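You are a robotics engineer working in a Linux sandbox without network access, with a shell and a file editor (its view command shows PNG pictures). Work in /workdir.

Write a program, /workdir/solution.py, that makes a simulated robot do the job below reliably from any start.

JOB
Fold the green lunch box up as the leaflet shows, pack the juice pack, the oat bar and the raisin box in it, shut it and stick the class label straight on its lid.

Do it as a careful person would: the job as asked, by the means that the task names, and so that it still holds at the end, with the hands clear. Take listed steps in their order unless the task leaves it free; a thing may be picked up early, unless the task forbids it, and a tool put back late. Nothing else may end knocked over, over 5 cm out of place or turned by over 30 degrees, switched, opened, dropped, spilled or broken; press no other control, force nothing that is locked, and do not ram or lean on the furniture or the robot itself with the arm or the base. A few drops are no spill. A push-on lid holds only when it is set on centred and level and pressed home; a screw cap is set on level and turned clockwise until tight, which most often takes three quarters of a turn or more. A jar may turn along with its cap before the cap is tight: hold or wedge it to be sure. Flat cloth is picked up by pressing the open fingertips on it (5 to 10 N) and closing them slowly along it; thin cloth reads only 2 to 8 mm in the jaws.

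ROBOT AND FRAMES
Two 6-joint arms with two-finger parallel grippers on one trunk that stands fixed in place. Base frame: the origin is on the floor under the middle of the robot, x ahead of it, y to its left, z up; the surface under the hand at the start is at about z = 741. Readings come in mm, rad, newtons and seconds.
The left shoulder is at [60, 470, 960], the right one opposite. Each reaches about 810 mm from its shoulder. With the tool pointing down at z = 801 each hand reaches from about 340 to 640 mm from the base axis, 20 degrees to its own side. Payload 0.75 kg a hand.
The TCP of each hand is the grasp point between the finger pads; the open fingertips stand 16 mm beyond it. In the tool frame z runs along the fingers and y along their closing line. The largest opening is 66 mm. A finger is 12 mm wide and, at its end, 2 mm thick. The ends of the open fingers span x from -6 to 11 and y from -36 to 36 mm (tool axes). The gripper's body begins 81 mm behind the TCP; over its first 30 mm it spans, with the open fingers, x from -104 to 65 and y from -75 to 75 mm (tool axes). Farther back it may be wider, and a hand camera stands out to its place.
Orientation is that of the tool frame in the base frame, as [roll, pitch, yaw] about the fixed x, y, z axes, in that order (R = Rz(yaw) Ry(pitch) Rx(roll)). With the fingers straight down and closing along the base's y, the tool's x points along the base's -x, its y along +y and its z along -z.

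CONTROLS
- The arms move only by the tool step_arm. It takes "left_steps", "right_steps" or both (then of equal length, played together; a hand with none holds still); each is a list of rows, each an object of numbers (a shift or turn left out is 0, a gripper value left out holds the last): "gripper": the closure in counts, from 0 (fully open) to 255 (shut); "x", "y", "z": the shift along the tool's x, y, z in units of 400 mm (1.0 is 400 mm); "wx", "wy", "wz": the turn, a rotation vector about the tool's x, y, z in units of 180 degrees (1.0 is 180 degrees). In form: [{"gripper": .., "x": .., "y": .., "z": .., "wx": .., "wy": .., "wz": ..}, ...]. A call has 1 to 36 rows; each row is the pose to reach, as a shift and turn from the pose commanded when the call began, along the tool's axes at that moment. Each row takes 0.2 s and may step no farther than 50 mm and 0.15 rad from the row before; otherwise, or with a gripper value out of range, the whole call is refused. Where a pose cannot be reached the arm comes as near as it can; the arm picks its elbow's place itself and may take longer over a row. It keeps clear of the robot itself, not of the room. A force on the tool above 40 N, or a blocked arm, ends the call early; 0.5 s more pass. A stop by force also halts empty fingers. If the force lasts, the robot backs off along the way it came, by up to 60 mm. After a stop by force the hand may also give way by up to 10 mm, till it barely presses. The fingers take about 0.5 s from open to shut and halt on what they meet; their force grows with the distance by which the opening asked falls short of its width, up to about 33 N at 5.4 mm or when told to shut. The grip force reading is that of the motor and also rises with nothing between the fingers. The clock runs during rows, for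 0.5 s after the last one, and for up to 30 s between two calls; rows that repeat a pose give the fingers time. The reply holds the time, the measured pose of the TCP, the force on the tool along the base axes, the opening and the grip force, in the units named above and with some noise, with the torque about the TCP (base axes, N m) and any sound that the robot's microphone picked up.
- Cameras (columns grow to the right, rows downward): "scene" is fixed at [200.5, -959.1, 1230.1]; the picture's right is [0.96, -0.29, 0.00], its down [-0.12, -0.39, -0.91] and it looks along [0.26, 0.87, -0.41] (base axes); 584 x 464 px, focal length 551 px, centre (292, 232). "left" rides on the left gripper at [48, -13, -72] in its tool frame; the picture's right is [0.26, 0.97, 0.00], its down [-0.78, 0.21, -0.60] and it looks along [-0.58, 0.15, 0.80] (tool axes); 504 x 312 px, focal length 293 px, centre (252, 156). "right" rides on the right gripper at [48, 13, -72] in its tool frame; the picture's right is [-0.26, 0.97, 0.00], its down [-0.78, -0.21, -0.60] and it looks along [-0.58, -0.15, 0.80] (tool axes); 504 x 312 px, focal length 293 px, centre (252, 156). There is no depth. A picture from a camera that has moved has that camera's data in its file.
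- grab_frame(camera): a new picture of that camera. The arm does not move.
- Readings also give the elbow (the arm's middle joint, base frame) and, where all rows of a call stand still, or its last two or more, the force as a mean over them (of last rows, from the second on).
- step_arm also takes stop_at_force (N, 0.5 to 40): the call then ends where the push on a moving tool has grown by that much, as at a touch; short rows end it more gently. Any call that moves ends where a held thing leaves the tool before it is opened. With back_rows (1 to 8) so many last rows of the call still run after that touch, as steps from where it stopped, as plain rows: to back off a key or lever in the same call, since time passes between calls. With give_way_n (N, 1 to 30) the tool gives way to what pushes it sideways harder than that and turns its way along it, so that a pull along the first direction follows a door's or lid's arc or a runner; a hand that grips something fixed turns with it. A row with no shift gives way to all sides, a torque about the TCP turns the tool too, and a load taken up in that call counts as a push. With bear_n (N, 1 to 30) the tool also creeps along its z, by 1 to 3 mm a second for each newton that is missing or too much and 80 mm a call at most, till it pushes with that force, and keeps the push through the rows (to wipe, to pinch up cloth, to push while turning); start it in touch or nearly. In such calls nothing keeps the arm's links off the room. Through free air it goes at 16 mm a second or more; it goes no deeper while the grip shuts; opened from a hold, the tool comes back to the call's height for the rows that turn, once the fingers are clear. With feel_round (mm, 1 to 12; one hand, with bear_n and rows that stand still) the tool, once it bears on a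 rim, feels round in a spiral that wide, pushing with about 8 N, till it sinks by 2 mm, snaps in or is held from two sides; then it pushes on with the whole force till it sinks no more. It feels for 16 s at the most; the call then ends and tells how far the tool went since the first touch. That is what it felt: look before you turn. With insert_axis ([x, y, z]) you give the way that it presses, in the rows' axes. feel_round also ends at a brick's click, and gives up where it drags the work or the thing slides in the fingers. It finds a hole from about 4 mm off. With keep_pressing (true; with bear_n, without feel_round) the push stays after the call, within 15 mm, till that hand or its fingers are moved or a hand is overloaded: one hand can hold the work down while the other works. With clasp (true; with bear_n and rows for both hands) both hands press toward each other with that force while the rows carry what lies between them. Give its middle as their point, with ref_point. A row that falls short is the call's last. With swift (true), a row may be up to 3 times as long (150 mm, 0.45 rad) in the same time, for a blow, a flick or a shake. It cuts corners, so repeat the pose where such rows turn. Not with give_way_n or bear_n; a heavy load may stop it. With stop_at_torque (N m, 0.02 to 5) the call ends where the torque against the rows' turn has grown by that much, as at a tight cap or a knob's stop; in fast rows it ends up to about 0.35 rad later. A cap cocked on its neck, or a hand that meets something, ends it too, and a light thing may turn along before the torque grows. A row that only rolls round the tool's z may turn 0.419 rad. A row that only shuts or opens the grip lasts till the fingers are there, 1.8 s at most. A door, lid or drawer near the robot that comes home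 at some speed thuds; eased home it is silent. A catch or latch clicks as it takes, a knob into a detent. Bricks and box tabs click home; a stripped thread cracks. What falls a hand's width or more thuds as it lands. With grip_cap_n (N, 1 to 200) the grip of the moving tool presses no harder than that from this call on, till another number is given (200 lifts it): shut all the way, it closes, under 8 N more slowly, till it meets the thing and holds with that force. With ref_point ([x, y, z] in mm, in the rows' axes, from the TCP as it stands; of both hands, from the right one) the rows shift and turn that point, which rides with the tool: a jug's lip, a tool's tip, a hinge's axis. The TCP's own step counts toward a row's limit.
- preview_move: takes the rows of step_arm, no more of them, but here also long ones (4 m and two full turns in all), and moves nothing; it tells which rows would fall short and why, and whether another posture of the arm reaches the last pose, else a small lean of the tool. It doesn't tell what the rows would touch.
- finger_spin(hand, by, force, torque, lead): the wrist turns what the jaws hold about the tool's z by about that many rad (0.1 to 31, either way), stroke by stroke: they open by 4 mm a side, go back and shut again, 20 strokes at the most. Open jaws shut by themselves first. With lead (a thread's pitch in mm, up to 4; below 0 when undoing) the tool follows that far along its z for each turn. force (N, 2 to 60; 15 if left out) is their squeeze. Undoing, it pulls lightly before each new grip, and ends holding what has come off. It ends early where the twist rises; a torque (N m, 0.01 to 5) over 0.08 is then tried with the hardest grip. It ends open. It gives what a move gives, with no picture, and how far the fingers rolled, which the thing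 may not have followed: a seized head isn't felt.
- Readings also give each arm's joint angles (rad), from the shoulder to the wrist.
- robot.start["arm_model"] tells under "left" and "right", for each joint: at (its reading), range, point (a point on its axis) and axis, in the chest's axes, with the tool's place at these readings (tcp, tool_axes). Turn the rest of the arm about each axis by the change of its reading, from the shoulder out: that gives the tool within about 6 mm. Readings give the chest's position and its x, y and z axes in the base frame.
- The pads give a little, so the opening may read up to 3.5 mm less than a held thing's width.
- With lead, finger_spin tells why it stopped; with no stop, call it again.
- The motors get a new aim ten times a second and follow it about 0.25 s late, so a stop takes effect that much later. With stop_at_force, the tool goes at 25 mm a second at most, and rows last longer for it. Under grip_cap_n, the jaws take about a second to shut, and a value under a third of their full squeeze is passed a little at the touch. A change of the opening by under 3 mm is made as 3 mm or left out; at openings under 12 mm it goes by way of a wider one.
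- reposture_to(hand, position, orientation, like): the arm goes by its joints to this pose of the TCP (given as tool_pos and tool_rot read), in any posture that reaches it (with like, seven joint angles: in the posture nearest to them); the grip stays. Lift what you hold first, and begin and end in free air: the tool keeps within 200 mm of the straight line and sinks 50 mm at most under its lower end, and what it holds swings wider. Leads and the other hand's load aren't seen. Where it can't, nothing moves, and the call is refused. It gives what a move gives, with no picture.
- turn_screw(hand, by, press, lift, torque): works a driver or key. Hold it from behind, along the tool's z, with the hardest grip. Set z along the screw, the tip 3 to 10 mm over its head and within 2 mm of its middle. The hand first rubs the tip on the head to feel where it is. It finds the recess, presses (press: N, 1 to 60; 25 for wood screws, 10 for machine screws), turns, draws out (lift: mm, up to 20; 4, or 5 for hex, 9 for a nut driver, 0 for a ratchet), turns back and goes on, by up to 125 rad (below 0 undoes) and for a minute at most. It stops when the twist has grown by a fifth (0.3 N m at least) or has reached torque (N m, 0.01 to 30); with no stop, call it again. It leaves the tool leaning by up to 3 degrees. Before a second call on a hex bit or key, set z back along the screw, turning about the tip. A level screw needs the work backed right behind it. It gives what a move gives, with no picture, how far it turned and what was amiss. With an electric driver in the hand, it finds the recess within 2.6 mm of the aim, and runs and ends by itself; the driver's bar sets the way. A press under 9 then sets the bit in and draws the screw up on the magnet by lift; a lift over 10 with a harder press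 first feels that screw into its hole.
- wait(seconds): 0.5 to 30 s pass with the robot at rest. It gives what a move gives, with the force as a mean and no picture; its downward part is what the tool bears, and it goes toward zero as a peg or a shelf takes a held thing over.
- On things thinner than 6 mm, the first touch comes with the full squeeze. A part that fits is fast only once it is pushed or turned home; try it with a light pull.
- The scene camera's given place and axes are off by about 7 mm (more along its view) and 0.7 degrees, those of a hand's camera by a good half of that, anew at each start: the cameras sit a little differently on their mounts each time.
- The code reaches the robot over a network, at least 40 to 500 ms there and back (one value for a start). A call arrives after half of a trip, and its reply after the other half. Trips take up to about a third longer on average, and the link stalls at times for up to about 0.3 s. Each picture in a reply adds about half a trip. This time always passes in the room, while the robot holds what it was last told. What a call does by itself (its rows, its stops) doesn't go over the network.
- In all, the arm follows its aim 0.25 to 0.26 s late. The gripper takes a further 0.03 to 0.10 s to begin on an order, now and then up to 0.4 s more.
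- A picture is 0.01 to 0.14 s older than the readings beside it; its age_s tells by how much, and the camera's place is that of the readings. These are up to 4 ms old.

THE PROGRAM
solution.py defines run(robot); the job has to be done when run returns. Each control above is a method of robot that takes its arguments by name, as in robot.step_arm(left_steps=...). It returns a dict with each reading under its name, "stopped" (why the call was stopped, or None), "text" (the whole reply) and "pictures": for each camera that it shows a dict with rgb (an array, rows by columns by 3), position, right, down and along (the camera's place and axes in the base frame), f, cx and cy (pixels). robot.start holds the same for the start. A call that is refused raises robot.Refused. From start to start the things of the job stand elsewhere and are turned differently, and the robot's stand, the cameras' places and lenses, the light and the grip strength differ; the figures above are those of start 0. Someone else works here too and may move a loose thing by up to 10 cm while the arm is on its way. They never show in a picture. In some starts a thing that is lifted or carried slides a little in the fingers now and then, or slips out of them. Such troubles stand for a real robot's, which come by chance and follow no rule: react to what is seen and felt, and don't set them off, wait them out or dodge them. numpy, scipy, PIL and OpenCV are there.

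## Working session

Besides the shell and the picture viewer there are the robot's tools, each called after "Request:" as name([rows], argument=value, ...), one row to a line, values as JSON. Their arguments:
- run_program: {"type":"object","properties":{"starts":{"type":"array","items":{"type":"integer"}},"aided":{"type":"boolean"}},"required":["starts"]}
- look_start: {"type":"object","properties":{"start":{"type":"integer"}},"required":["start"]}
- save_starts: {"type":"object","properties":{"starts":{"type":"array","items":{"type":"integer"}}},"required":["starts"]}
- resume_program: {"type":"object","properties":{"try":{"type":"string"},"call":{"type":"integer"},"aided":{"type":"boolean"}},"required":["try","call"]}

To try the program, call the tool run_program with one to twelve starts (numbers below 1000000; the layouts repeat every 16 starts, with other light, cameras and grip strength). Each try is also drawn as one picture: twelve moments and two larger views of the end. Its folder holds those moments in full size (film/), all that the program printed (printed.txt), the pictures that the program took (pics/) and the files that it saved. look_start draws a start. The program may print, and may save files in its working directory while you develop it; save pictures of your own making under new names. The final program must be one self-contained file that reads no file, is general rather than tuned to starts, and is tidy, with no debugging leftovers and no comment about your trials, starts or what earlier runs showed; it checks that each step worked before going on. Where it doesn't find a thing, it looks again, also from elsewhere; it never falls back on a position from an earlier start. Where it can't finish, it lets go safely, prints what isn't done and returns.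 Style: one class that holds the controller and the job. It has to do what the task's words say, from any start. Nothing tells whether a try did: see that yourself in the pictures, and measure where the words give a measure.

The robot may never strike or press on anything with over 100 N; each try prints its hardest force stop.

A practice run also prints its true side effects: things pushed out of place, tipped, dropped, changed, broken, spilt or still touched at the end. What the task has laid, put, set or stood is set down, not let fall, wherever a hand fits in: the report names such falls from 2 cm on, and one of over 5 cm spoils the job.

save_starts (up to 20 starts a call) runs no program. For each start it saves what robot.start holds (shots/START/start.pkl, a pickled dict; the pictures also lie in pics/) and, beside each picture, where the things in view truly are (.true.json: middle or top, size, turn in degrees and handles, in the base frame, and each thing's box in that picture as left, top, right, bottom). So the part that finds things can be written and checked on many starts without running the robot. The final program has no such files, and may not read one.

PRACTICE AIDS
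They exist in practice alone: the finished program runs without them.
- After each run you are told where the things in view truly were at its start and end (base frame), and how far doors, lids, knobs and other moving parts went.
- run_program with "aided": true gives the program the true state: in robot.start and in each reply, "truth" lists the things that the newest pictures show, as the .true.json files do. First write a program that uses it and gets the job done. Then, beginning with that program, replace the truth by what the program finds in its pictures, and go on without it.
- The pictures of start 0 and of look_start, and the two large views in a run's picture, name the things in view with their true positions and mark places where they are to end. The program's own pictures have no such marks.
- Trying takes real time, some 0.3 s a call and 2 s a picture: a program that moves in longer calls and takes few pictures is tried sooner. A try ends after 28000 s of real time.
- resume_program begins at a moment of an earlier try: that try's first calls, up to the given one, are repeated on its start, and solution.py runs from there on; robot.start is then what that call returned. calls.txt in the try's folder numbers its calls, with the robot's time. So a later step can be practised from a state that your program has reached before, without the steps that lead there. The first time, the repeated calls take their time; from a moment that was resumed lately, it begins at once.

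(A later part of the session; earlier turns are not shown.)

Request:
resume_program(try="036_start12", call=156, aided=true)

```text
start 12: the program ran to its end; ended at 346 s after 31 calls; force stops 0; side effects: none; picture: runs/037_start12/film.png
truly, at the start (base frame, mm): green lunch box middle [413.0, 209.0, 737.0], turned -55.0 degrees; juice pack middle [436.0, -248.0, 750.0], turned -49.0 degrees; green lunch box inside top [416.0, 212.0, 738.0], turned -55.0 degrees; oat bar middle [576.0, -106.0, 744.0], turned 146.0 degrees; raisin box middle [448.0, -85.0, 744.0], turned 93.0 degrees; class label middle [435.0, 546.0, 811.0], turned -91.0 degrees; green lunch box left back ear middle [410.0, 353.0, 737.0], turned to 0.0 degrees (shut 90.0, open 0.0); green lunch box back wall middle [480.0, 257.0, 737.0], turned to -0.0 degrees (shut 90.0, open 0.0); green lunch box left outer wall middle [339.0, 313.0, 737.0], turned to -0.0 degrees (shut 90.0, open 0.0); green lunch box left wall top middle [320.0, 340.0, 737.0], turned to 0.0 degrees (shut 90.0, open 0.0); green lunch box left lid wing middle [484.0, 393.0, 737.0], turned to 0.0 degrees (shut 90.0, open 0.0); green lunch box lid middle [547.0, 305.0, 737.0], turned to -0.0 degrees (shut 90.0, open 0.0); green lunch box right front ear middle [415.0, 65.0, 737.0], turned to -0.0 degrees (shut 90.0, open 0.0); green lunch box left inner wall middle [302.0, 365.0, 737.0], turned to 0.0 degrees (shut 90.0, open 0.0); green lunch box left front ear middle [277.0, 259.0, 737.0], turned to -0.0 degrees (shut 90.0, open 0.0); green lunch box front wall middle [345.0, 161.0, 737.0], turned to 0.0 degrees (shut 90.0, open 0.0)
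truly, at the end (base frame, mm): green lunch box middle [354.0, 48.0, 737.0], turned -110.0 degrees; juice pack middle [436.0, -248.0, 750.0], turned -49.0 degrees; green lunch box inside top [358.0, 47.0, 738.0], turned -110.0 degrees; oat bar middle [576.0, -106.0, 744.0], turned 146.0 degrees; raisin box middle [448.0, -86.0, 744.0], turned 96.0 degrees; green lunch box left inner wall middle [416.0, 217.0, 765.0], turned to 50.3 degrees (shut 90.0, open 0.0); green lunch box left front ear middle [353.0, 158.0, 769.0], turned to 72.1 degrees (shut 90.0, open 0.0); green lunch box left back ear middle [436.0, 130.0, 771.0], turned to 64.5 degrees (shut 90.0, open 0.0); green lunch box left wall top middle [409.0, 198.0, 741.0], turned to -0.2 degrees (shut 90.0, open 0.0); green lunch box left outer wall middle [398.0, 168.0, 739.0], turned to 4.2 degrees (shut 90.0, open 0.0); green lunch box left lid wing middle [497.0, 111.0, 831.0], turned to -9.9 degrees (shut 90.0, open 0.0); green lunch box front wall middle [297.0, 69.0, 765.0], turned to 75.5 degrees (shut 90.0, open 0.0); green lunch box lid middle [456.0, 11.0, 833.0], turned to -0.6 degrees (shut 90.0, open 0.0); green lunch box back wall middle [418.0, 25.0, 762.0], turned to 60.6 degrees (shut 90.0, open 0.0); green lunch box tuck flap middle [493.0, -2.0, 900.0], turned to 0.0 degrees (shut 90.0, open 0.0); green lunch box right lid wing middle [419.0, -91.0, 833.0], turned to 0.2 degrees (shut 90.0, open 0.0)
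truly, parts that move: green lunch box left back ear turns from 90 (shut) to 0 (open) degrees: 0 at the start, -5.4 to 71.5 on the way, 64.5 at the end; green lunch box back wall turns from 90 (shut) to 0 (open) degrees: -0 at the start, -0 to 139.2 on the way, 60.6 at the end; green lunch box left outer wall turns from 90 (shut) to 0 (open) degrees: -0 at the start, -0 to 22 on the way, 4.2 at the end; green lunch box left wall top turns from 90 (shut) to 0 (open) degrees: 0 at the start, -0.9 to 11.9 on the way, -0.2 at the end; green lunch box left lid wing turns from 90 (shut) to 0 (open) degrees: 0 at the start, -26.1 to 1.4 on the way, -9.9 at the end; green lunch box lid turns from 90 (shut) to 0 (open) degrees: -0 at the start, -4.6 to 0.5 on the way, -0.6 at the end; green lunch box right front ear turns from 90 (shut) to 0 (open) degrees: -0 at the start, -4.4 to 0.3 on the way, -1.2 at the end; green lunch box left inner wall turns from 90 (shut) to 0 (open) degrees: 0 at the start, 0 to 109.3 on the way, 50.3 at the end
```

```bash
W=150 /workdir/dev/o.sh '^obs[0-9]* [0-9]* l ok|w 30/|w 66/'; cd /workdir; ls runs/037*/pics | tail -22 | tr '\n' ' '
```

```text
# 037_start12
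begin 158 side_legs ['left'] left -1 14 -6 150
== MARK ready 158 t 312.4 cpu 1
grip w1.8 box [-5.  1.] 0 fr=76 ba=63 lfe=72 lbe=64 lo=1 lt=3 li=34
curl w1.8 box [23.  1.] 6 fr=76 ba=61 lfe=72 lbe=72 lo=22 lt=12 li=109
slack w26.5 box [60.  4.] 0 fr=76 ba=61 lfe=72 lbe=65 lo=5 lt=0 li=58
swap w65.8 box [60.  4.] 0 fr=76 ba=61 lfe=72 lbe=65 lo=5 lt=0 li=58
push w57.8 box [60.  4.] 0 fr=76 ba=61 lfe=72 lbe=65 lo=5 lt=0 li=58
push w52.8 box [60.  4.] 0 fr=76 ba=61 lfe=72 lbe=65 lo=5 lt=0 li=57
push w44.8 box [60.  4.] 0 fr=76 ba=61 lfe=72 lbe=65 lo=5 lt=0 li=55
push w34.8 box [60.  4.] 0 fr=76 ba=61 lfe=72 lbe=65 lo=2 lt=-0 li=50
squeeze w0.0 box [60.  4.] 0 fr=76 ba=61 lfe=72 lbe=65 lo=4 lt=-0 li=50
leave w36.0 box [47.  1.] 0 fr=76 ba=61 lfe=72 lbe=64 lo=4 lt=-0 li=50
== MARK end 187 t 345.0 cpu 2
205_left.json 205_left.png 207_scene.json 207_scene.png 208_left.json 208_left.png 210_scene.json 210_scene.png 211_left.json 211_left.png 213_scene.json 213_scene.png 214_left.json 214_left.png 216_scene.json 216_scene.png 217_left.json 217_left.png 219_scene.json 219_scene.png 220_left.json 220_left.png 
```

```bash
cd /workdir/dev; python - <<'E'
from ed import *
put('60','''
    def heel_legs(self, side, by, peak, flip, lean=0):
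        """Heels the tray over on the crease of a side wall, by the front wall or its ear, so that the table bends the crease."""
        x, outer, ear = SIDES[side], self.panels[f'{side} outer'], f'{side} front ear'
        name, edge = ('front', (60 * x, -112.7)) if by == 'wall' else (ear, (125 * x, -107))
        footing = self.footing()
        now = self.angle('front'), self.angle(ear)
        keys = (*now, 0, 0), (90, 90, 0, 0), (90, 90, 12, 2), (90, 90, peak, 2), (90, 90, peak, 2), (90, 90, 0, 0), (*now, 0, 0)
        poses = [shift(-sink * Z) @ footing @ turn(-outer.axis, heel, outer.pivot) @ inv(footing) @ self.pose_of(name, {'front': wall, ear: e})
                 for wall, e, heel, sink in through(*keys)]
        return self.grip_legs(name, edge, -90 - x * lean, flip, poses, depth=32)
''')
sub('60',"""        start = now + (0, 0, max(39 - now.sum(), 0))
        keys = through((*start, 0), (*np.maximum(start + 4, (20, 20, 45)), 0), (*curl * vec(0.37, 0.315, 0.315), 0), (63, 55, 56, 100))
""","""        start = now + max(38 - now.sum(), 0) * vec(0.6, 0.2, 0.2)
        keys = through((*start, 0), (92, 13, 13, 0), (90, 20, curl - 110, 0), (86, 35, 52, 100))
""")
sub('60',"""[pushing((63, 55, 56), 74, 5), pushing((64, 56, 56), 104, 5), pushing((65, 56, 57), 104, OPEN)]""","""[pushing((86, 35, 52), 74, 5), pushing((87, 36, 54), 104, 5), pushing((88, 37, 55), 104, 62)]""")
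sub('60',"pushing((80, 58, 58), 96), pushing((88, 63, 63), 90)","pushing((90, 45, 62), 96), pushing((90, 55, 68), 90)")
E
cd ..; cat >> /tmp/t.py <<'E'
def heel(j,side,V):
    if MOCK: j.why(partial(j.heel_legs,side),V,j.panels)
    j.lead(j.begin(partial(j.heel_legs,side),V,j.panels)); j.state=j.bent({side+' outer':18}); j.review([([side+' outer'],0,45)],slide=12); j.angles()
E
(cat /tmp/t.py; cat <<'E'
def test(j):
    j.cheat=True
    heel(j,'left',choices(by=('ear',),peak=(50,),flip=(1,-1))); j.mark('h1')
    heel(j,'right',choices(by=('wall',),peak=(50,),flip=(1,-1),lean=(20,))); j.mark('h2')
    roll(j,'left',choices(flip=(-1,1),pitch=(14,),y=(-6,),curl=(150,)))
E
) | python dev/build.py 036 lbe; python dev/mock.py 12 | cut -c1-150 | grep -v '^push\|MARK\|w[0-9]*\.[0-9] box'
```

```text
resume 036_start12 136
START 12 cpu 5 pics 33
    -180     -90      0        90   now r 483 yaw -65
260 #######++.....+.....++##############
310 ..+++###+.....++....++#########+++..
360 .....+##+....+++....++#######++.....
410 .......+++...+#+....+#######+.......
460 ........++..++#++...+####+..........
510 .........++++###+...+##+............
560 ..........+#####+...+#..............
610 ...........+####+..+................
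660 ............++##+...................
begin 138 heel_legs ['left'] left ear 50 -1
   now fr=66 ba=64 lfe=72 lbe=65 lw=-10
    -180     -90      0        90   now r 483 yaw -65
260 ....++#+++.........+++############++
310 ...++#####+.......+++#############++
360 ...+######+.....+++++#############++
410 ...+######+....+........+###+######+
460 ...+######+......................+#+
510 ...+######+........................+
560 ..+#######+.........................
610 ...++####+..........................
begin 147 slide_legs [] left ('front', (-35, -112.7), -65, np.float64(67.44688508900792)) 1
slid [ 30.   0. -30.] to [406.4 104.8 216.1] {'handle': ('front', (-35, -112.7), -65, np.float64(67.44688508900792)), 'flip': 1}
begin 155 heel_legs ['right'] left wall 50 -1 20
   now fr=66 ba=64 lfe=72 lbe=65 lw=-10
    -180     -90      0        90   now r 503 yaw -97
260 ......+++...........########+.......
310 .......+++.........+#######+........
360 ........#++++++....+#######.........
410 ........+##++++....++++###+.........
460 .........+#####.........++..........
510 ..........###++.....................
560 ..........++........................
begin 165 slide_legs [] left ('front', (-35, -112.7), -65, np.float64(67.44688508900792)) 1
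slid [-30.  30.  15.] to [376.4 134.8 231.1] {'handle': ('front', (-35, -112.7), -65, np.float64(67.44688508900792)), 'flip': 1}
begin 173 side_legs ['left'] left -1 14 -6 150
```

Request:
resume_program(try="036_start12", call=136, aided=true)

```text
start 12: the program ran to its end; ended at 407 s after 66 calls; force stops 0; side effects: none; picture: runs/038_start12/film.png
truly, at the start (base frame, mm): green lunch box middle [413.0, 209.0, 737.0], turned -55.0 degrees; juice pack middle [436.0, -248.0, 750.0], turned -49.0 degrees; green lunch box inside top [416.0, 212.0, 738.0], turned -55.0 degrees; oat bar middle [576.0, -106.0, 744.0], turned 146.0 degrees; raisin box middle [448.0, -85.0, 744.0], turned 93.0 degrees; class label middle [435.0, 546.0, 811.0], turned -91.0 degrees; green lunch box left back ear middle [410.0, 353.0, 737.0], turned to 0.0 degrees (shut 90.0, open 0.0); green lunch box back wall middle [480.0, 257.0, 737.0], turned to -0.0 degrees (shut 90.0, open 0.0); green lunch box left outer wall middle [339.0, 313.0, 737.0], turned to -0.0 degrees (shut 90.0, open 0.0); green lunch box left wall top middle [320.0, 340.0, 737.0], turned to 0.0 degrees (shut 90.0, open 0.0); green lunch box left lid wing middle [484.0, 393.0, 737.0], turned to 0.0 degrees (shut 90.0, open 0.0); green lunch box lid middle [547.0, 305.0, 737.0], turned to -0.0 degrees (shut 90.0, open 0.0); green lunch box right front ear middle [415.0, 65.0, 737.0], turned to -0.0 degrees (shut 90.0, open 0.0); green lunch box left inner wall middle [302.0, 365.0, 737.0], turned to 0.0 degrees (shut 90.0, open 0.0); green lunch box left front ear middle [277.0, 259.0, 737.0], turned to -0.0 degrees (shut 90.0, open 0.0); green lunch box front wall middle [345.0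, 161.0, 737.0], turned to 0.0 degrees (shut 90.0, open 0.0)
truly, at the end (base frame, mm): green lunch box middle [368.0, 46.0, 737.0], turned -116.0 degrees; juice pack middle [436.0, -248.0, 750.0], turned -49.0 degrees; green lunch box inside top [371.0, 44.0, 738.0], turned -116.0 degrees; oat bar middle [576.0, -106.0, 744.0], turned 146.0 degrees; raisin box middle [448.0, -86.0, 744.0], turned 96.0 degrees; green lunch box left inner wall middle [442.0, 201.0, 783.0], turned to 5.6 degrees (shut 90.0, open 0.0); green lunch box left wall top middle [436.0, 187.0, 756.0], turned to 38.8 degrees (shut 90.0, open 0.0); green lunch box left front ear middle [372.0, 159.0, 771.0], turned to 69.3 degrees (shut 90.0, open 0.0); green lunch box left back ear middle [458.0, 120.0, 771.0], turned to 64.1 degrees (shut 90.0, open 0.0); green lunch box left outer wall middle [423.0, 160.0, 745.0], turned to 15.9 degrees (shut 90.0, open 0.0); green lunch box left lid wing middle [516.0, 95.0, 831.0], turned to -9.9 degrees (shut 90.0, open 0.0); green lunch box lid middle [466.0, -1.0, 833.0], turned to -0.6 degrees (shut 90.0, open 0.0); green lunch box front wall middle [308.0, 75.0, 763.0], turned to 65.1 degrees (shut 90.0, open 0.0); green lunch box back wall middle [429.0, 16.0, 762.0], turned to 60.6 degrees (shut 90.0, open 0.0); green lunch box tuck flap middle [501.0, -18.0, 900.0], turned to 0.0 degrees (shut 90.0, open 0.0); green lunch box right lid wing middle [419.0, -99.0, 833.0], turned to 0.2 degrees (shut 90.0, open 0.0)
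truly, parts that move: green lunch box left back ear turns from 90 (shut) to 0 (open) degrees: 0 at the start, -5.4 to 70.5 on the way, 64.1 at the end; green lunch box back wall turns from 90 (shut) to 0 (open) degrees: -0 at the start, -0 to 139.2 on the way, 60.6 at the end; green lunch box left outer wall turns from 90 (shut) to 0 (open) degrees: -0 at the start, -0 to 52.8 on the way, 15.9 at the end; green lunch box left wall top turns from 90 (shut) to 0 (open) degrees: 0 at the start, 0 to 76.4 on the way, 38.8 at the end; green lunch box left lid wing turns from 90 (shut) to 0 (open) degrees: 0 at the start, -26.1 to 1.4 on the way, -9.9 at the end; green lunch box lid turns from 90 (shut) to 0 (open) degrees: -0 at the start, -4.6 to 0.5 on the way, -0.6 at the end; green lunch box right front ear turns from 90 (shut) to 0 (open) degrees: -0 at the start, -4.4 to 0.3 on the way, -1.2 at the end; green lunch box left inner wall turns from 90 (shut) to 0 (open) degrees: 0 at the start, 0 to 16.8 on the way, 5.6 at the end
```

```bash
W=150 /workdir/dev/o.sh '^obs[0-9]* [0-9]* l ok|w 30/|w 66/'
```

```text
# 038_start12
begin 138 heel_legs ['left'] left ear 50 -1
obs1 144 sl ok 148/161 mv 7 -4 lfe:68 lo:21 | d[-3.6 -0.5 -0.6] 0.9 t0 
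   now fr=66 ba=64 lfe=68 lbe=64 lo=20 lw=-10
== MARK h1 145 t 298.8 cpu 2
begin 147 slide_legs [] left ('front', (-35, -112.7), -65, np.float64(66.98751512686981)) 1
obs3 153 sl ok 119/127 mv 4 1  | d[-2.8 -1.7 -0.6] -0.1 t0 rbe=-1
slid [ 30.   0. -30.] to [398.7 104.6 212.1] {'handle': ('front', (-35, -112.7), -65, np.float64(66.98751512686981)), 'flip': 1}
begin 155 heel_legs ['right'] left wall 50 -1 20
obs5 162 sl ok 94/106 mv 1 -0 ro:0 | d[-2.1 -2.8 -0.6] 0.0 t0 li=-1 lo=9 rbe=-1
   now fr=66 ba=63 lfe=66 lbe=64 lo=9 lw=-10
== MARK h2 163 t 344.4 cpu 5
begin 165 slide_legs [] left ('front', (35, -112.7), -65, np.float64(65.54608366987594)) 1
obs7 171 sl ok 96/106 mv 2 0  | d[-2.9 -0.5 -0.6] -0.0 t0 li=-1
slid [ 0.  0. 30.] to [401.7 105.5 243. ] {'handle': ('front', (35, -112.7), -65, np.float64(65.54608366987594)), 'flip': 1}
begin 173 side_legs ['left'] left -1 14 -6 150
== MARK ready 173 t 370.8 cpu 7
grip w1.8 box [-3. -3.] 1 fr=65 ba=62 lfe=66 lbe=64 lo=24 lt=6 li=6
curl w1.8 box [29.  1.] 3 fr=65 ba=61 lfe=70 lbe=67 lo=53 lt=76 li=17
slack w26.5 box [101.   9.] 0 fr=65 ba=61 lfe=70 lbe=64 lo=29 lt=40 li=6
swap w62.5 box [97.  1.] 0 fr=65 ba=61 lfe=69 lbe=64 lo=26 lt=38 li=6
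push w57.5 box [97.  1.] 0 fr=65 ba=61 lfe=69 lbe=64 lo=26 lt=38 li=6
push w52.5 box [97.  1.] 0 fr=65 ba=61 lfe=69 lbe=64 lo=26 lt=37 li=6
push w45.0 box [95.  1.] 0 fr=65 ba=61 lfe=69 lbe=64 lo=16 lt=35 li=5
push w34.0 box [88. -1.] 0 fr=65 ba=61 lfe=69 lbe=64 lo=9 lt=36 li=6
squeeze w1.8 box [63. -0.] 0 fr=65 ba=61 lfe=69 lbe=64 lo=0 lt=72 li=16
leave w36.0 box [67. -1.] 0 fr=65 ba=61 lfe=69 lbe=64 lo=16 lt=39 li=6
== MARK end 202 t 406.3 cpu 8
```

```bash
cd /workdir && ls -la . dev dev/src && wc -l dev/src/* && cat dev/src/00_head.py
```

```text
.:
total 132
drwxr-xr-x  7 agent agent   4096 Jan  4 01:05 .
drwxr-xr-x 22 root  root    4096 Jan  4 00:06 ..
drwxr-xr-x  3 agent agent   4096 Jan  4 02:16 dev
drwxr-xr-x  2 agent agent   4096 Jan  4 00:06 pics
drwxr-xr-x 42 agent agent   4096 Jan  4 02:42 runs
drwxr-xr-x 18 agent agent   4096 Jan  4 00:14 shots
-rw-r--r--  1 agent agent 102852 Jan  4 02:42 solution.py
drwxr-xr-x  3 agent agent   4096 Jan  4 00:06 start0

dev:
total 116
drwxr-xr-x 3 agent agent 4096 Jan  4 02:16 .
drwxr-xr-x 7 agent agent 4096 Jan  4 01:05 ..
-rw-r--r-- 1 agent agent  593 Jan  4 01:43 build.py
-rw-r--r-- 1 agent agent 2308 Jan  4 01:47 core.py
-rw-r--r-- 1 agent agent 1206 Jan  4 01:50 ed.py
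-rw-r--r-- 1 agent agent 4333 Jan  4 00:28 fit0.py
-rw-r--r-- 1 agent agent 3142 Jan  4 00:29 fit1.py
-rw-r--r-- 1 agent agent 1878 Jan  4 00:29 fit2.py
-rw-r--r-- 1 agent agent 1575 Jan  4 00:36 fr.py
-rw-r--r-- 1 agent agent 1141 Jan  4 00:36 fr2.py
-rw-r--r-- 1 agent agent 1096 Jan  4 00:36 fr3.py
-rw-r--r-- 1 agent agent  836 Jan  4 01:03 fr4.py
-rw-r--r-- 1 agent agent 1180 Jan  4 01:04 fr5.py
-rw-r--r-- 1 agent agent 6901 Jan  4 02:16 harness.py
-rw-r--r-- 1 agent agent 1499 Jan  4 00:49 hull.py
-rw-r--r-- 1 agent agent 1380 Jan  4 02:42 last_test.py
-rw-r--r-- 1 agent agent 2320 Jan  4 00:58 lay.py
-rw-r--r-- 1 agent agent 4176 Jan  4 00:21 lib0.py
-rw-r--r-- 1 agent agent 3997 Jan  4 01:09 lib1.py
-rw-r--r-- 1 agent agent 2461 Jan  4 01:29 lib2.py
-rw-r--r-- 1 agent agent 2909 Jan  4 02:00 mock.py
-rw-r--r-- 1 agent agent  619 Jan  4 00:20 mont.py
-rwxr-xr-x 1 agent agent  245 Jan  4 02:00 o.sh
-rw-r--r-- 1 agent agent  488 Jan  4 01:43 ov.py
-rwxr-xr-x 1 agent agent  233 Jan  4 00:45 show.sh
drwxr-xr-x 2 agent agent 4096 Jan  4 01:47 src

dev/src:
total 80
drwxr-xr-x 2 agent agent  4096 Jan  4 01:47 .
drwxr-xr-x 3 agent agent  4096 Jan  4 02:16 ..
-rw-r--r-- 1 agent agent  6915 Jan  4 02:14 00_head.py
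-rw-r--r-- 1 agent agent  8327 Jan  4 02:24 10_arm.py
-rw-r--r-- 1 agent agent  6102 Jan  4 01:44 20_world.py
-rw-r--r-- 1 agent agent 14457 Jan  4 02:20 30_sight.py
-rw-r--r-- 1 agent agent 10110 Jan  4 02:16 40_plan.py
-rw-r--r-- 1 agent agent  1464 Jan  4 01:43 50_survey.py
-rw-r--r-- 1 agent agent 12229 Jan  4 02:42 60_fold.py
  198 dev/src/00_head.py
  153 dev/src/10_arm.py
  110 dev/src/20_world.py
  245 dev/src/30_sight.py
  177 dev/src/40_plan.py
   24 dev/src/50_survey.py
  207 dev/src/60_fold.py
 1114 total
"""Folds the lunch box, packs it, shuts it and labels it.

Lengths are in mm, joint angles in rad, all other angles in degrees; poses are 4x4 matrices.
The box frame lies under the middle of the floor: x along the long side, y toward the lid, z up.
"""
import contextlib
import itertools
from functools import partial
from types import SimpleNamespace

import cv2
import numpy as np
from numpy.linalg import inv, norm
from scipy.optimize import least_squares
from scipy.spatial import ConvexHull, cKDTree
from scipy.spatial.transform import Rotation

X, Y, Z = np.eye(3)
ORIGIN = np.zeros(3)


def vec(*values):
    return np.array(values, float)


def unit(v):
    return v / np.maximum(norm(v, axis=-1, keepdims=True), 1e-12)


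def sin(degrees):
    return np.sin(np.radians(degrees))


def cos(degrees):
    return np.cos(np.radians(degrees))


def polar(radius, degrees):
    return radius * vec(cos(degrees), sin(degrees))


def wrap(angle, period=360):
    return (angle + period / 2) % period - period / 2


def bearing(v):
    return np.degrees(np.arctan2(v[1], v[0]))


def shift(v):
    pose = np.eye(4)
    pose[:3, 3] = v
    return pose


def turn(axis, degrees=1.0, about=ORIGIN):
    pose = np.eye(4)
    pose[:3, :3] = cv2.Rodrigues(np.radians(degrees) * axis)[0]
    pose[:3, 3] = about - pose[:3, :3] @ about
    return pose


def frame(origin, z, y):
    """The pose with this origin and z axis whose y axis is as near to y as can be."""
    z = unit(z)
    y = unit(y - z * (y @ z))
    pose = shift(origin)
    pose[:3, :3] = np.c_[np.cross(y, z), y, z]
    return pose


def apply(pose, points):
    return points @ pose[:3, :3].T + pose[:3, 3]


def turn_between(a, b):
    """Rotation vector (degrees, in the axes of a) that takes pose a to pose b."""
    return np.degrees(cv2.Rodrigues(a[:3, :3].T @ b[:3, :3])[0].ravel())


def blend(a, b, share):
    pose = a @ turn(turn_between(a, b), share)
    pose[:3, 3] += share * (b[:3, 3] - a[:3, 3])
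    return pose


def corners(xs, ys, zs):
    return np.array(list(itertools.product(xs, ys, zs)), float)


def spread(low, high, spacing):
    return np.linspace(low, high, int(np.ceil(abs(high - low) / spacing)) + 1)


def through(*keys, spacing=6.0):
    """Rows of numbers that run through the key rows in even steps."""
    keys = np.array(keys, float)
    return np.vstack([keys[:1]] + [np.linspace(a, b, int(np.abs(b - a).max() / spacing) + 2)[1:] for a, b in zip(keys, keys[1:])])


def solid(points, spacing=12.0):
    """A convex body: its corners, its bounding planes and a cloud of points on its surface."""
    hull = ConvexHull(points)
    cloud = []
    for a, b, c in points[hull.simplices]:
        n = int(np.ceil(max(norm(b - a), norm(c - a), norm(c - b)) / spacing))
        i, j = np.triu_indices(n + 1)
        cloud.append(a + np.outer(i, b - a) / n + np.outer(n - j, c - a) / n)
    cloud = np.vstack([points] + cloud)
    kept = np.unique(np.round(cloud / (0.7 * spacing)), axis=0, return_index=True)[1]
    return SimpleNamespace(corners=points, planes=np.unique(hull.equations.round(3), axis=0), cloud=cloud[kept])


def choices(**options):
    """All combinations of the options, those of the earliest values first."""
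    picks = sorted(itertools.product(*(range(len(v)) for v in options.values())), key=sum)
    return [{name: values[i] for (name, values), i in zip(options.items(), pick)} for pick in picks]


# The arms.
HANDS = ('left', 'right')
SHOULDER = {'left': vec(60.1, 470, 960.1), 'right': vec(60.1, -470, 960.1)}
JOINT_SIGN = {'left': vec(-1, 1, 1, -1, 1, -1), 'right': np.ones(6)}
UPPER_ARM, ELBOW_OFFSET, FOREARM, HAND = 305.8, 0.1962, 300.0, 199.8
JOINT_LOW = vec(-2.2, -1.7, 0.42, -2.98, -1.77, -2.98)
JOINT_HIGH = vec(2.2, 1.2, 3.0, 2.98, 2.15, 2.98)
SOFTNESS = vec(0, 2.89, 2.03, 15, 10, 40) / 1e6
JOINT_AXES = (2, 1, 1, 2, 1, 2)
PARKED = vec(0, -0.9, 2.45, 0, 1.0, 0)
OPEN = 66.0
TIP = vec(2.5, 0, 16)
MOUNT = {hand: turn(Z, skew) @ frame(vec(50, 0, -73), vec(-0.597, 0, 0.802), -X) for hand, skew in zip(HANDS, (-15, 15))}

# The blank, lying flat: panel -> (parent, direction away from the crease, crease's distance, outline for x >= 0).
CARD = 3.0
MIDDLE_PANELS = {
    'floor': (None, Y, 0, [(97, -54), (97, 54)]),
    'front': ('floor', -Y, 54, [(0, -101), (5.5, -102.5), (9.5, -106.5), (11, -112.7), (96.5, -112.7), (96.5, -54)]),
    'back': ('floor', Y, 54, [(96.5, 54), (96.5, 113.3)]),
    'lid': ('back', Y, 112, [(88.5, 112), (88.5, 218.5)]),
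    'flap': ('lid', Y, 216.5, [(82.8, 216.5), (82.6, 254.1), (77, 264.9), (65.8, 271.3)]),
}
SIDE_PANELS = {
    'front ear': ('front', X, 95, [(95, -110.6), (120.7, -109.1), (145.7, -95), (145.8, -61.5), (141, -56.7), (95, -58.1)]),
    'back ear': ('back', X, 95, [(95, 58.1), (141, 56.7), (145.8, 61.5), (145.7, 95), (120.7, 109.1), (95, 110.6)]),
    'outer': ('floor', X, 98.2, [(98.2, -56), (158, -55.3), (158, 55.3), (98.2, 56)]),
    'top': ('outer', X, 156.2, [(156.2, -51.5), (163, -51.3), (163, 51.3), (156.2, 51.5)]),
    'inner': ('top', X, 163, [(163, -51.3), (221, -48.2), (221, 48.2), (163, 51.3)]),
    'wing': ('lid', X, 87, [(87, 115.1), (102.1, 120.5), (112.3, 128), (122.8, 139), (136.9, 160.6), (136.9, 194.8), (87, 212.7)]),
}
SIDES = {'left': -1, 'right': 1}
INNER, OUTER = 1, -1

# The food: size, and the hue (0 to 180) of the wrapper.
FOOD = {'juice pack': (vec(45, 78, 30), 10), 'oat bar': (vec(32, 84, 17), 107), 'raisin box': (vec(42, 60, 18), 138)}

# The estimate: the box's place on the table, its creases, then a block of errors for each camera.
BOX_X, BOX_Y, TABLE, YAW, TIPPED = range(5)
PLACE = [BOX_X, BOX_Y, YAW]
CREASES = slice(5, 21)
BLOCK = {'left': 21, 'right': 34, 'scene': 47}
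STATES = 60


class Setback(Exception):
    """A step did not go as it should."""


class Slipped(Setback):
    """What the fingers held has left them."""


class LunchBoxJob:
    """The controller of both arms, what is known of the scene, and the steps of the job."""

    def __init__(self, robot):
        self.robot = robot
        self.reply = robot.start
        self.random = np.random.default_rng(0)
        self.aim = {hand: self.read_joints(hand) for hand in HANDS}
        self.command = {hand: self.read_pose(hand) for hand in HANDS}
        self.friction = {hand: np.zeros(6) for hand in HANDS}
        self.opening = {hand: OPEN for hand in HANDS}
        self.hand = 'left'
        self.workers = list(HANDS)
        self.load = []
        self.push = 0.0
        self.adrift = set()
        self.build_robot()
        self.build_blank()
        self.things = {}
        self.casts = {camera: [] for camera in BLOCK}
        self.state = np.zeros(STATES)
        self.state[TABLE] = 741
        arm = [2.0] * 6 + [0.4] * 3 + [3.0] * 3 + [0.7]
        scene = [1e-3] * 6 + [0.7] * 3 + [6.0, 6.0, 12.0, 0.7]
        self.covariance = np.diag(np.r_[30, 30, 8, 8, 0.01, [0.3] * 16, arm, arm, scene] ** 2)
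```

```bash
cd /workdir && cat dev/src/10_arm.py dev/src/20_world.py
```

```text
    # ---- Kinematics and motion ----

    @staticmethod
    def links(hand, q):
        """Poses of the waist, upper arm, forearm, rolled forearm, wrist and tool."""
        q = np.degrees(q)
        offset = np.degrees(ELBOW_OFFSET)
        waist = shift(SHOULDER[hand]) @ turn(Z, q[0])
        upper = waist @ turn(Y, q[1] + offset)
        fore = upper @ shift(UPPER_ARM * Z) @ turn(Y, q[2] - offset)
        rolled = fore @ shift(FOREARM * Z) @ turn(Z, q[3])
        wrist = rolled @ turn(Y, q[4])
        return waist, upper, fore, rolled, wrist, wrist @ shift(HAND * Z) @ turn(Z, q[5])

    def forward(self, hand, q):
        return self.links(hand, q)[-1]

    @staticmethod
    def inverse(hand, poses, bend):
        """Joint angles for each pose, with the wrist bent down (bend = 1) or up (-1)."""
        poses = np.asarray(poses)
        x, y, z = np.moveaxis(poses[..., :3, 3] - HAND * poses[..., :3, 2] - SHOULDER[hand], -1, 0)
        waist = np.arctan2(y, x)
        elbow = np.arccos(np.clip((x * x + y * y + z * z - UPPER_ARM ** 2 - FOREARM ** 2) / (2 * UPPER_ARM * FOREARM), -1, 1))
        shoulder = np.arctan2(np.hypot(x, y), z) - np.arctan2(FOREARM * np.sin(elbow), UPPER_ARM + FOREARM * np.cos(elbow))
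        x, y, z = np.moveaxis(poses[..., :3, :3], (-2, -1), (0, 1))
        x, y = x * np.cos(waist) + y * np.sin(waist), y * np.cos(waist) - x * np.sin(waist)
        x, z = x * np.cos(shoulder + elbow) - z * np.sin(shoulder + elbow), z * np.cos(shoulder + elbow) + x * np.sin(shoulder + elbow)
        return np.stack([waist, shoulder - ELBOW_OFFSET, elbow + ELBOW_OFFSET, np.arctan2(bend * y[2], bend * x[2]),
                         bend * np.arccos(np.clip(z[2], -1, 1)), np.arctan2(bend * z[1], -bend * z[0])], -1)

    @staticmethod
    def joint_room(qs):
        """How far (rad) a run of postures keeps from the joints' ends, from a straight wrist and from a jump."""
        room = np.minimum(np.minimum(qs - JOINT_LOW, JOINT_HIGH - qs), np.abs(qs[..., 4:5]) - 0.2).min((-2, -1))
        return np.minimum(room, 0.8 - np.abs(np.diff(qs, axis=-2)).max((-2, -1), initial=0))

    @staticmethod
    def lag(q, direction):
        """How far the soft joints stay behind their aim, by friction and by the arm's weight."""
        _, upper, fore, rolled, _, tool = LunchBoxJob.links('left', np.r_[0, q[1:]])
        hand = np.cross(tool[:3, :3] @ vec(-10, 0, 85), -0.00736 * Z)
        elbow = hand[1] + 0.01128 * (rolled[0, 3] - fore[0, 3])
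        shoulder = elbow + 0.0207 * (fore[0, 3] - upper[0, 3])
        sag = vec(0, 2.89 * shoulder, 2.03 * elbow, 15 * hand @ fore[:3, 2], 10 * hand @ rolled[:3, 1], 40 * hand @ tool[:3, 2])
        return (direction * vec(2.5, 3.6 + 1.5 * abs(shoulder), 5.5, 2.5, 4, 2.5) - sag) / 1000

    def offsets(self, hand):
        """The true joint angles less their readings."""
        return np.radians(self.state[BLOCK[hand]:BLOCK[hand] + 6])

    def read_pose(self, hand):
        pose = shift(self.reply[hand + '_tool_pos'])
        pose[:3, :3] = Rotation.from_euler('xyz', self.reply[hand + '_tool_rot']).as_matrix()
        return pose

    def read_joints(self, hand):
        return np.delete(np.array(self.reply[hand + '_joint angles'], float), 2) * JOINT_SIGN[hand]

    def posture(self, hand):
        return self.read_joints(hand) + self.offsets(hand)

    def tool(self):
        """Where the working hand truly is."""
        return self.forward(self.hand, self.posture(self.hand))

    def width(self):
        return self.reply[self.hand + '_gripper_width']

    def reposture(self, hand, q):
        pose = self.forward(hand, q)
        self.reply = self.robot.reposture_to(
            hand=hand, position=pose[:3, 3].tolist(), like=np.insert(q * JOINT_SIGN[hand], 2, 0).tolist(),
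            orientation=Rotation.from_matrix(pose[:3, :3]).as_euler('xyz').tolist())
        self.command[hand], self.aim[hand] = pose, self.read_joints(hand)
        self.adrift.discard(hand)

    def drive(self, hand, qs, openings, **options):
        """Runs a hand through postures (as read), one a row, aiming ahead by the joints' lag."""
        poses = []
        for q in qs:
            self.friction[hand] = np.clip(self.friction[hand] + (q - self.aim[hand]) / 0.001, -1, 1)
            self.aim[hand] = q
            poses.append(self.forward(hand, q + self.lag(q, self.friction[hand])))
        poses, openings = self.rows([(self.command[hand], self.opening[hand])] + list(zip(poses, openings)),
                                    *(1 + 2 * options.get('swift', False)) * vec(49, 8.4))
        openings = self.in_steps(self.opening[hand], openings)
        for first in range(0, len(poses), 36):
            base, rows = self.command[hand], []
            for pose, opening in zip(poses[first:first + 36], openings[first:]):
                values = np.r_[apply(inv(base), pose[:3, 3]) / 400, turn_between(base, pose) / 180,
                               np.clip(255 * (1 - opening / OPEN), 0, 255)]
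                rows.append(dict(zip(('x', 'y', 'z', 'wx', 'wy', 'wz', 'gripper'), values.tolist())))
            self.reply = self.robot.step_arm(**{hand + '_steps': rows}, **options)
            self.command[hand], self.opening[hand] = pose, opening
            if self.reply['stopped']:
                self.command[hand], self.aim[hand] = self.read_pose(hand), self.read_joints(hand)
                self.push = 0.0
                self.adrift.add(hand)
                raise (Slipped if 'left the tool' in self.reply['stopped'] else Setback)(self.reply['stopped'])

    @staticmethod
    def rows(waypoints, stride=32.0, swing=6.0):
        """Cuts the way between (pose, opening) waypoints into rows; the first waypoint is left out."""
        poses, openings = [], []
        for (a, wide_a), (b, wide_b) in zip(waypoints, waypoints[1:]):
            n = int(np.ceil(max(norm(b[:3, 3] - a[:3, 3]) / stride, norm(turn_between(a, b)) / swing,
                                abs(wide_b - wide_a) / min(stride, 22), 0.01)))
            for share in np.arange(1, n + 1) / n:
                poses.append(blend(a, b, share))
                openings.append(wide_a + share * (wide_b - wide_a))
        return poses, openings

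    def move(self, waypoints, stride=32.0, swing=6.0, dwell=0, push=0.0, **options):
        """Moves the working hand through (true pose, opening) waypoints; by the last it presses down with push (N)."""
        hand = self.hand
        q = self.aim[hand] + self.offsets(hand)
        q -= self.push * self.give(q)
        poses, openings = self.rows([(self.forward(hand, q), self.opening[hand])] + list(waypoints), stride, swing)
        qs = self.inverse(hand, poses + poses[-1:] * dwell, np.sign(q[4]))
        if self.joint_room(np.vstack([q, qs])) < -0.1:
            raise Setback('the hand cannot follow the way')
        qs += [force * self.give(q) for q, force in zip(qs, np.linspace(push and self.push, push, len(qs) + 1)[1:])]
        self.push = push
        self.drive(hand, qs - self.offsets(hand), openings + openings[-1:] * dwell, **options)

    def settle(self, waypoint, tolerance=1.0):
        """Takes out what is left of the servo error at a waypoint in free air."""
        for _ in range(4):
            if np.abs(apply(self.tool(), TIP) - apply(waypoint[0], TIP)).max() < tolerance:
                return
            self.aim[self.hand] = self.read_joints(self.hand)
            self.move([waypoint])

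    def give(self, q):
        """How far the joints yield to one newton on the fingertips from below."""
        links = self.links(self.hand, q)
        tip = apply(links[-1], TIP)
        return SOFTNESS * [np.cross(tip - link[:3, 3], -Z) @ link[:3, axis] for link, axis in zip(links, JOINT_AXES)]

    @staticmethod
    def in_steps(present, openings):
        """The gripper makes no change under 3 mm, so it is led to its last opening in larger ones."""
        result = [openings[-1]]
        for opening in openings[-2::-1]:
            change = opening - result[0]
            result.insert(0, result[0] if abs(change) < 1.7 else result[0] + np.sign(change) * max(abs(change), 3.3))
        for i, opening in enumerate(result):
            if abs(opening - present) >= 3 or opening in (0, OPEN):
                break
            result[i] = present
        return result

    # ---- The shapes of the robot, the box and the other things ----

    def build_robot(self):
        finger = np.vstack([corners((-2.4, 7.4), (0, 2), (16,)), corners((-26, 38), (5, 27), (-42, -70))])
        self.fingers = {side: solid(finger * vec(1, side, 1)) for side in (-1, 1)}
        self.gripper = [solid(corners((-22, 28), (-75, 75), (-100, -68))),
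                        solid(corners((-40, 30), (-32, 32), (-200, -95))),
                        solid(np.array([(x, y, z) for y in (-24, 24) for x, z in
                                        ((-40, -136), (-40, -118), (-63, -96), (-105, -113), (-94, -138))], float))]
        self.lens = {hand: solid(corners((33, 65), (y - 14, y + 14), (-92, -64))) for hand, y in zip(HANDS, (-13, 13))}
        self.upper_arm = solid(corners((-65, 35), (-40, 40), (140, UPPER_ARM + 25)), 25)
        self.forearm = solid(corners((-28, 28), (-36, 36), (-FOREARM, 22)), 25)
        self.plate = solid(corners((-100, 172), (-592, 592), (790, 836)), 18)
        self.pedestal = solid(corners((-75, 75), (-75, 75), (-125, 20)), 25)

    def build_blank(self):
        self.panels = {}
        for name, (parent, out, distance, half) in MIDDLE_PANELS.items():
            self.add_panel(name, parent, out, distance, half + [(-x, y) for x, y in half[::-1] if x])
        for side, sign in SIDES.items():
            for name, (parent, out, distance, outline) in SIDE_PANELS.items():
                parent = parent if parent in MIDDLE_PANELS else f'{side} {parent}'
                self.add_panel(f'{side} {name}', parent, sign * out, distance, [(sign * x, y) for x, y in outline[::sign]])
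        for name, panel in self.panels.items():
            joined = [other for key, other in self.panels.items() if key == panel.parent or other.parent == name]
            panel.cut = np.array([all(cv2.pointPolygonTest(other.outline, tuple(point[:2]), False) < 0 for other in joined)
                                  for point in panel.rim + 2.5 * panel.outward])

    def add_panel(self, name, parent, out, distance, outline):
        flat = np.c_[outline, np.zeros(len(outline))]
        rim, outward = [], []
        for a, b in zip(flat, np.roll(flat, -1, axis=0)):
            for share in spread(0, 1, 5 / norm(b - a))[1:-1]:
                rim.append(a + share * (b - a))
                outward.append(np.cross(unit(b - a), Z))
        index = CREASES.start + len(self.panels) - 1
        self.panels[name] = SimpleNamespace(
            parent=parent, index=index, chain=self.panels[parent].chain + [index] if parent else [],
            out=out, axis=np.cross(out, Z), pivot=out * distance + CARD / 2 * Z, length=(flat @ out).max() - distance,
            outline=np.float32(outline), rim=np.array(rim), outward=np.array(outward),
            body=solid(np.vstack([flat, flat + CARD * Z]), 10))

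    def angle(self, name):
        return self.state[self.panels[name].index]

    def bent(self, angles):
        """The estimate with some creases at other angles."""
        state = self.state.copy()
        for name, angle in angles.items():
            state[self.panels[name].index] = angle
        return state

    def panel_poses(self, state=None):
        """For each panel, the pose that takes it from the flat blank to where it is."""
        state = self.state if state is None else state
        poses = {}
        for name, panel in self.panels.items():
            if panel.parent:
                poses[name] = poses[panel.parent] @ turn(panel.axis, state[panel.index], panel.pivot)
            else:
                poses[name] = self.footing(state) @ turn(-X, state[TIPPED], self.panels['back'].pivot)
        return poses

    def footing(self, state=None):
        """The box frame as it is with the floor on the table."""
        state = self.state if state is None else state
        return shift(state[:3]) @ turn(Z, state[YAW])

    def box_bodies(self, state=None, without=()):
        return [(self.panels[name].body, pose) for name, pose in self.panel_poses(state).items() if name not in without]

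    def arm_bodies(self, hand, q, opening=None):
        """The lens, the gripper and the arm, and with an opening the fingers too."""
        _, upper, _, rolled, _, tool = self.links(hand, q)
        bodies = [(body, tool) for body in [self.lens[hand]] + self.gripper] + [(self.forearm, rolled), (self.upper_arm, upper)]
        if opening is not None:
            bodies += [(body, tool @ shift(side * opening / 2 * Y)) for side, body in self.fingers.items()]
        return bodies

    def room_bodies(self, without=()):
        """The robot's stand and all things but the box."""
        return [(self.plate, np.eye(4))] + [(thing.body, thing.pose) for name, thing in self.things.items() if name not in without]

    @staticmethod
    def cloud(bodies):
        return np.vstack([apply(pose, body.cloud) for body, pose in bodies])

    @staticmethod
    def gap(bodies, points, enough=30.0):
        """The least distance, up to enough, from the points to the bodies; below zero inside them."""
        for body, pose in bodies:
            local = (points - pose[:3, 3]) @ pose[:3, :3]
            near = local[((local > body.corners.min(0) - abs(enough)) & (local < body.corners.max(0) + abs(enough))).all(1)]
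            if len(near):
                enough = min(enough, (near @ body.planes[:, :3].T + body.planes[:, 3]).max(1).min())
        return enough

    @staticmethod
    def hidden(eye, points, bodies, margin=0.0):
        """Which of the points lie behind one of the bodies, grown by a margin."""
        result = np.zeros(len(points), bool)
        for body, pose in bodies:
            normals = body.planes[:, :3] @ pose[:3, :3].T
            height = (normals @ (eye - pose[:3, 3]) + body.planes[:, 3] - margin)[:, None]
            rate = normals @ (points - eye).T
            crossing = -height / np.where(rate == 0, 1e-9, rate)
            enter = np.where(rate < 0, crossing, 0).max(0, initial=0)
            result |= enter < np.where(rate >= 0, crossing, 1).min(0, initial=1)
        return result
```

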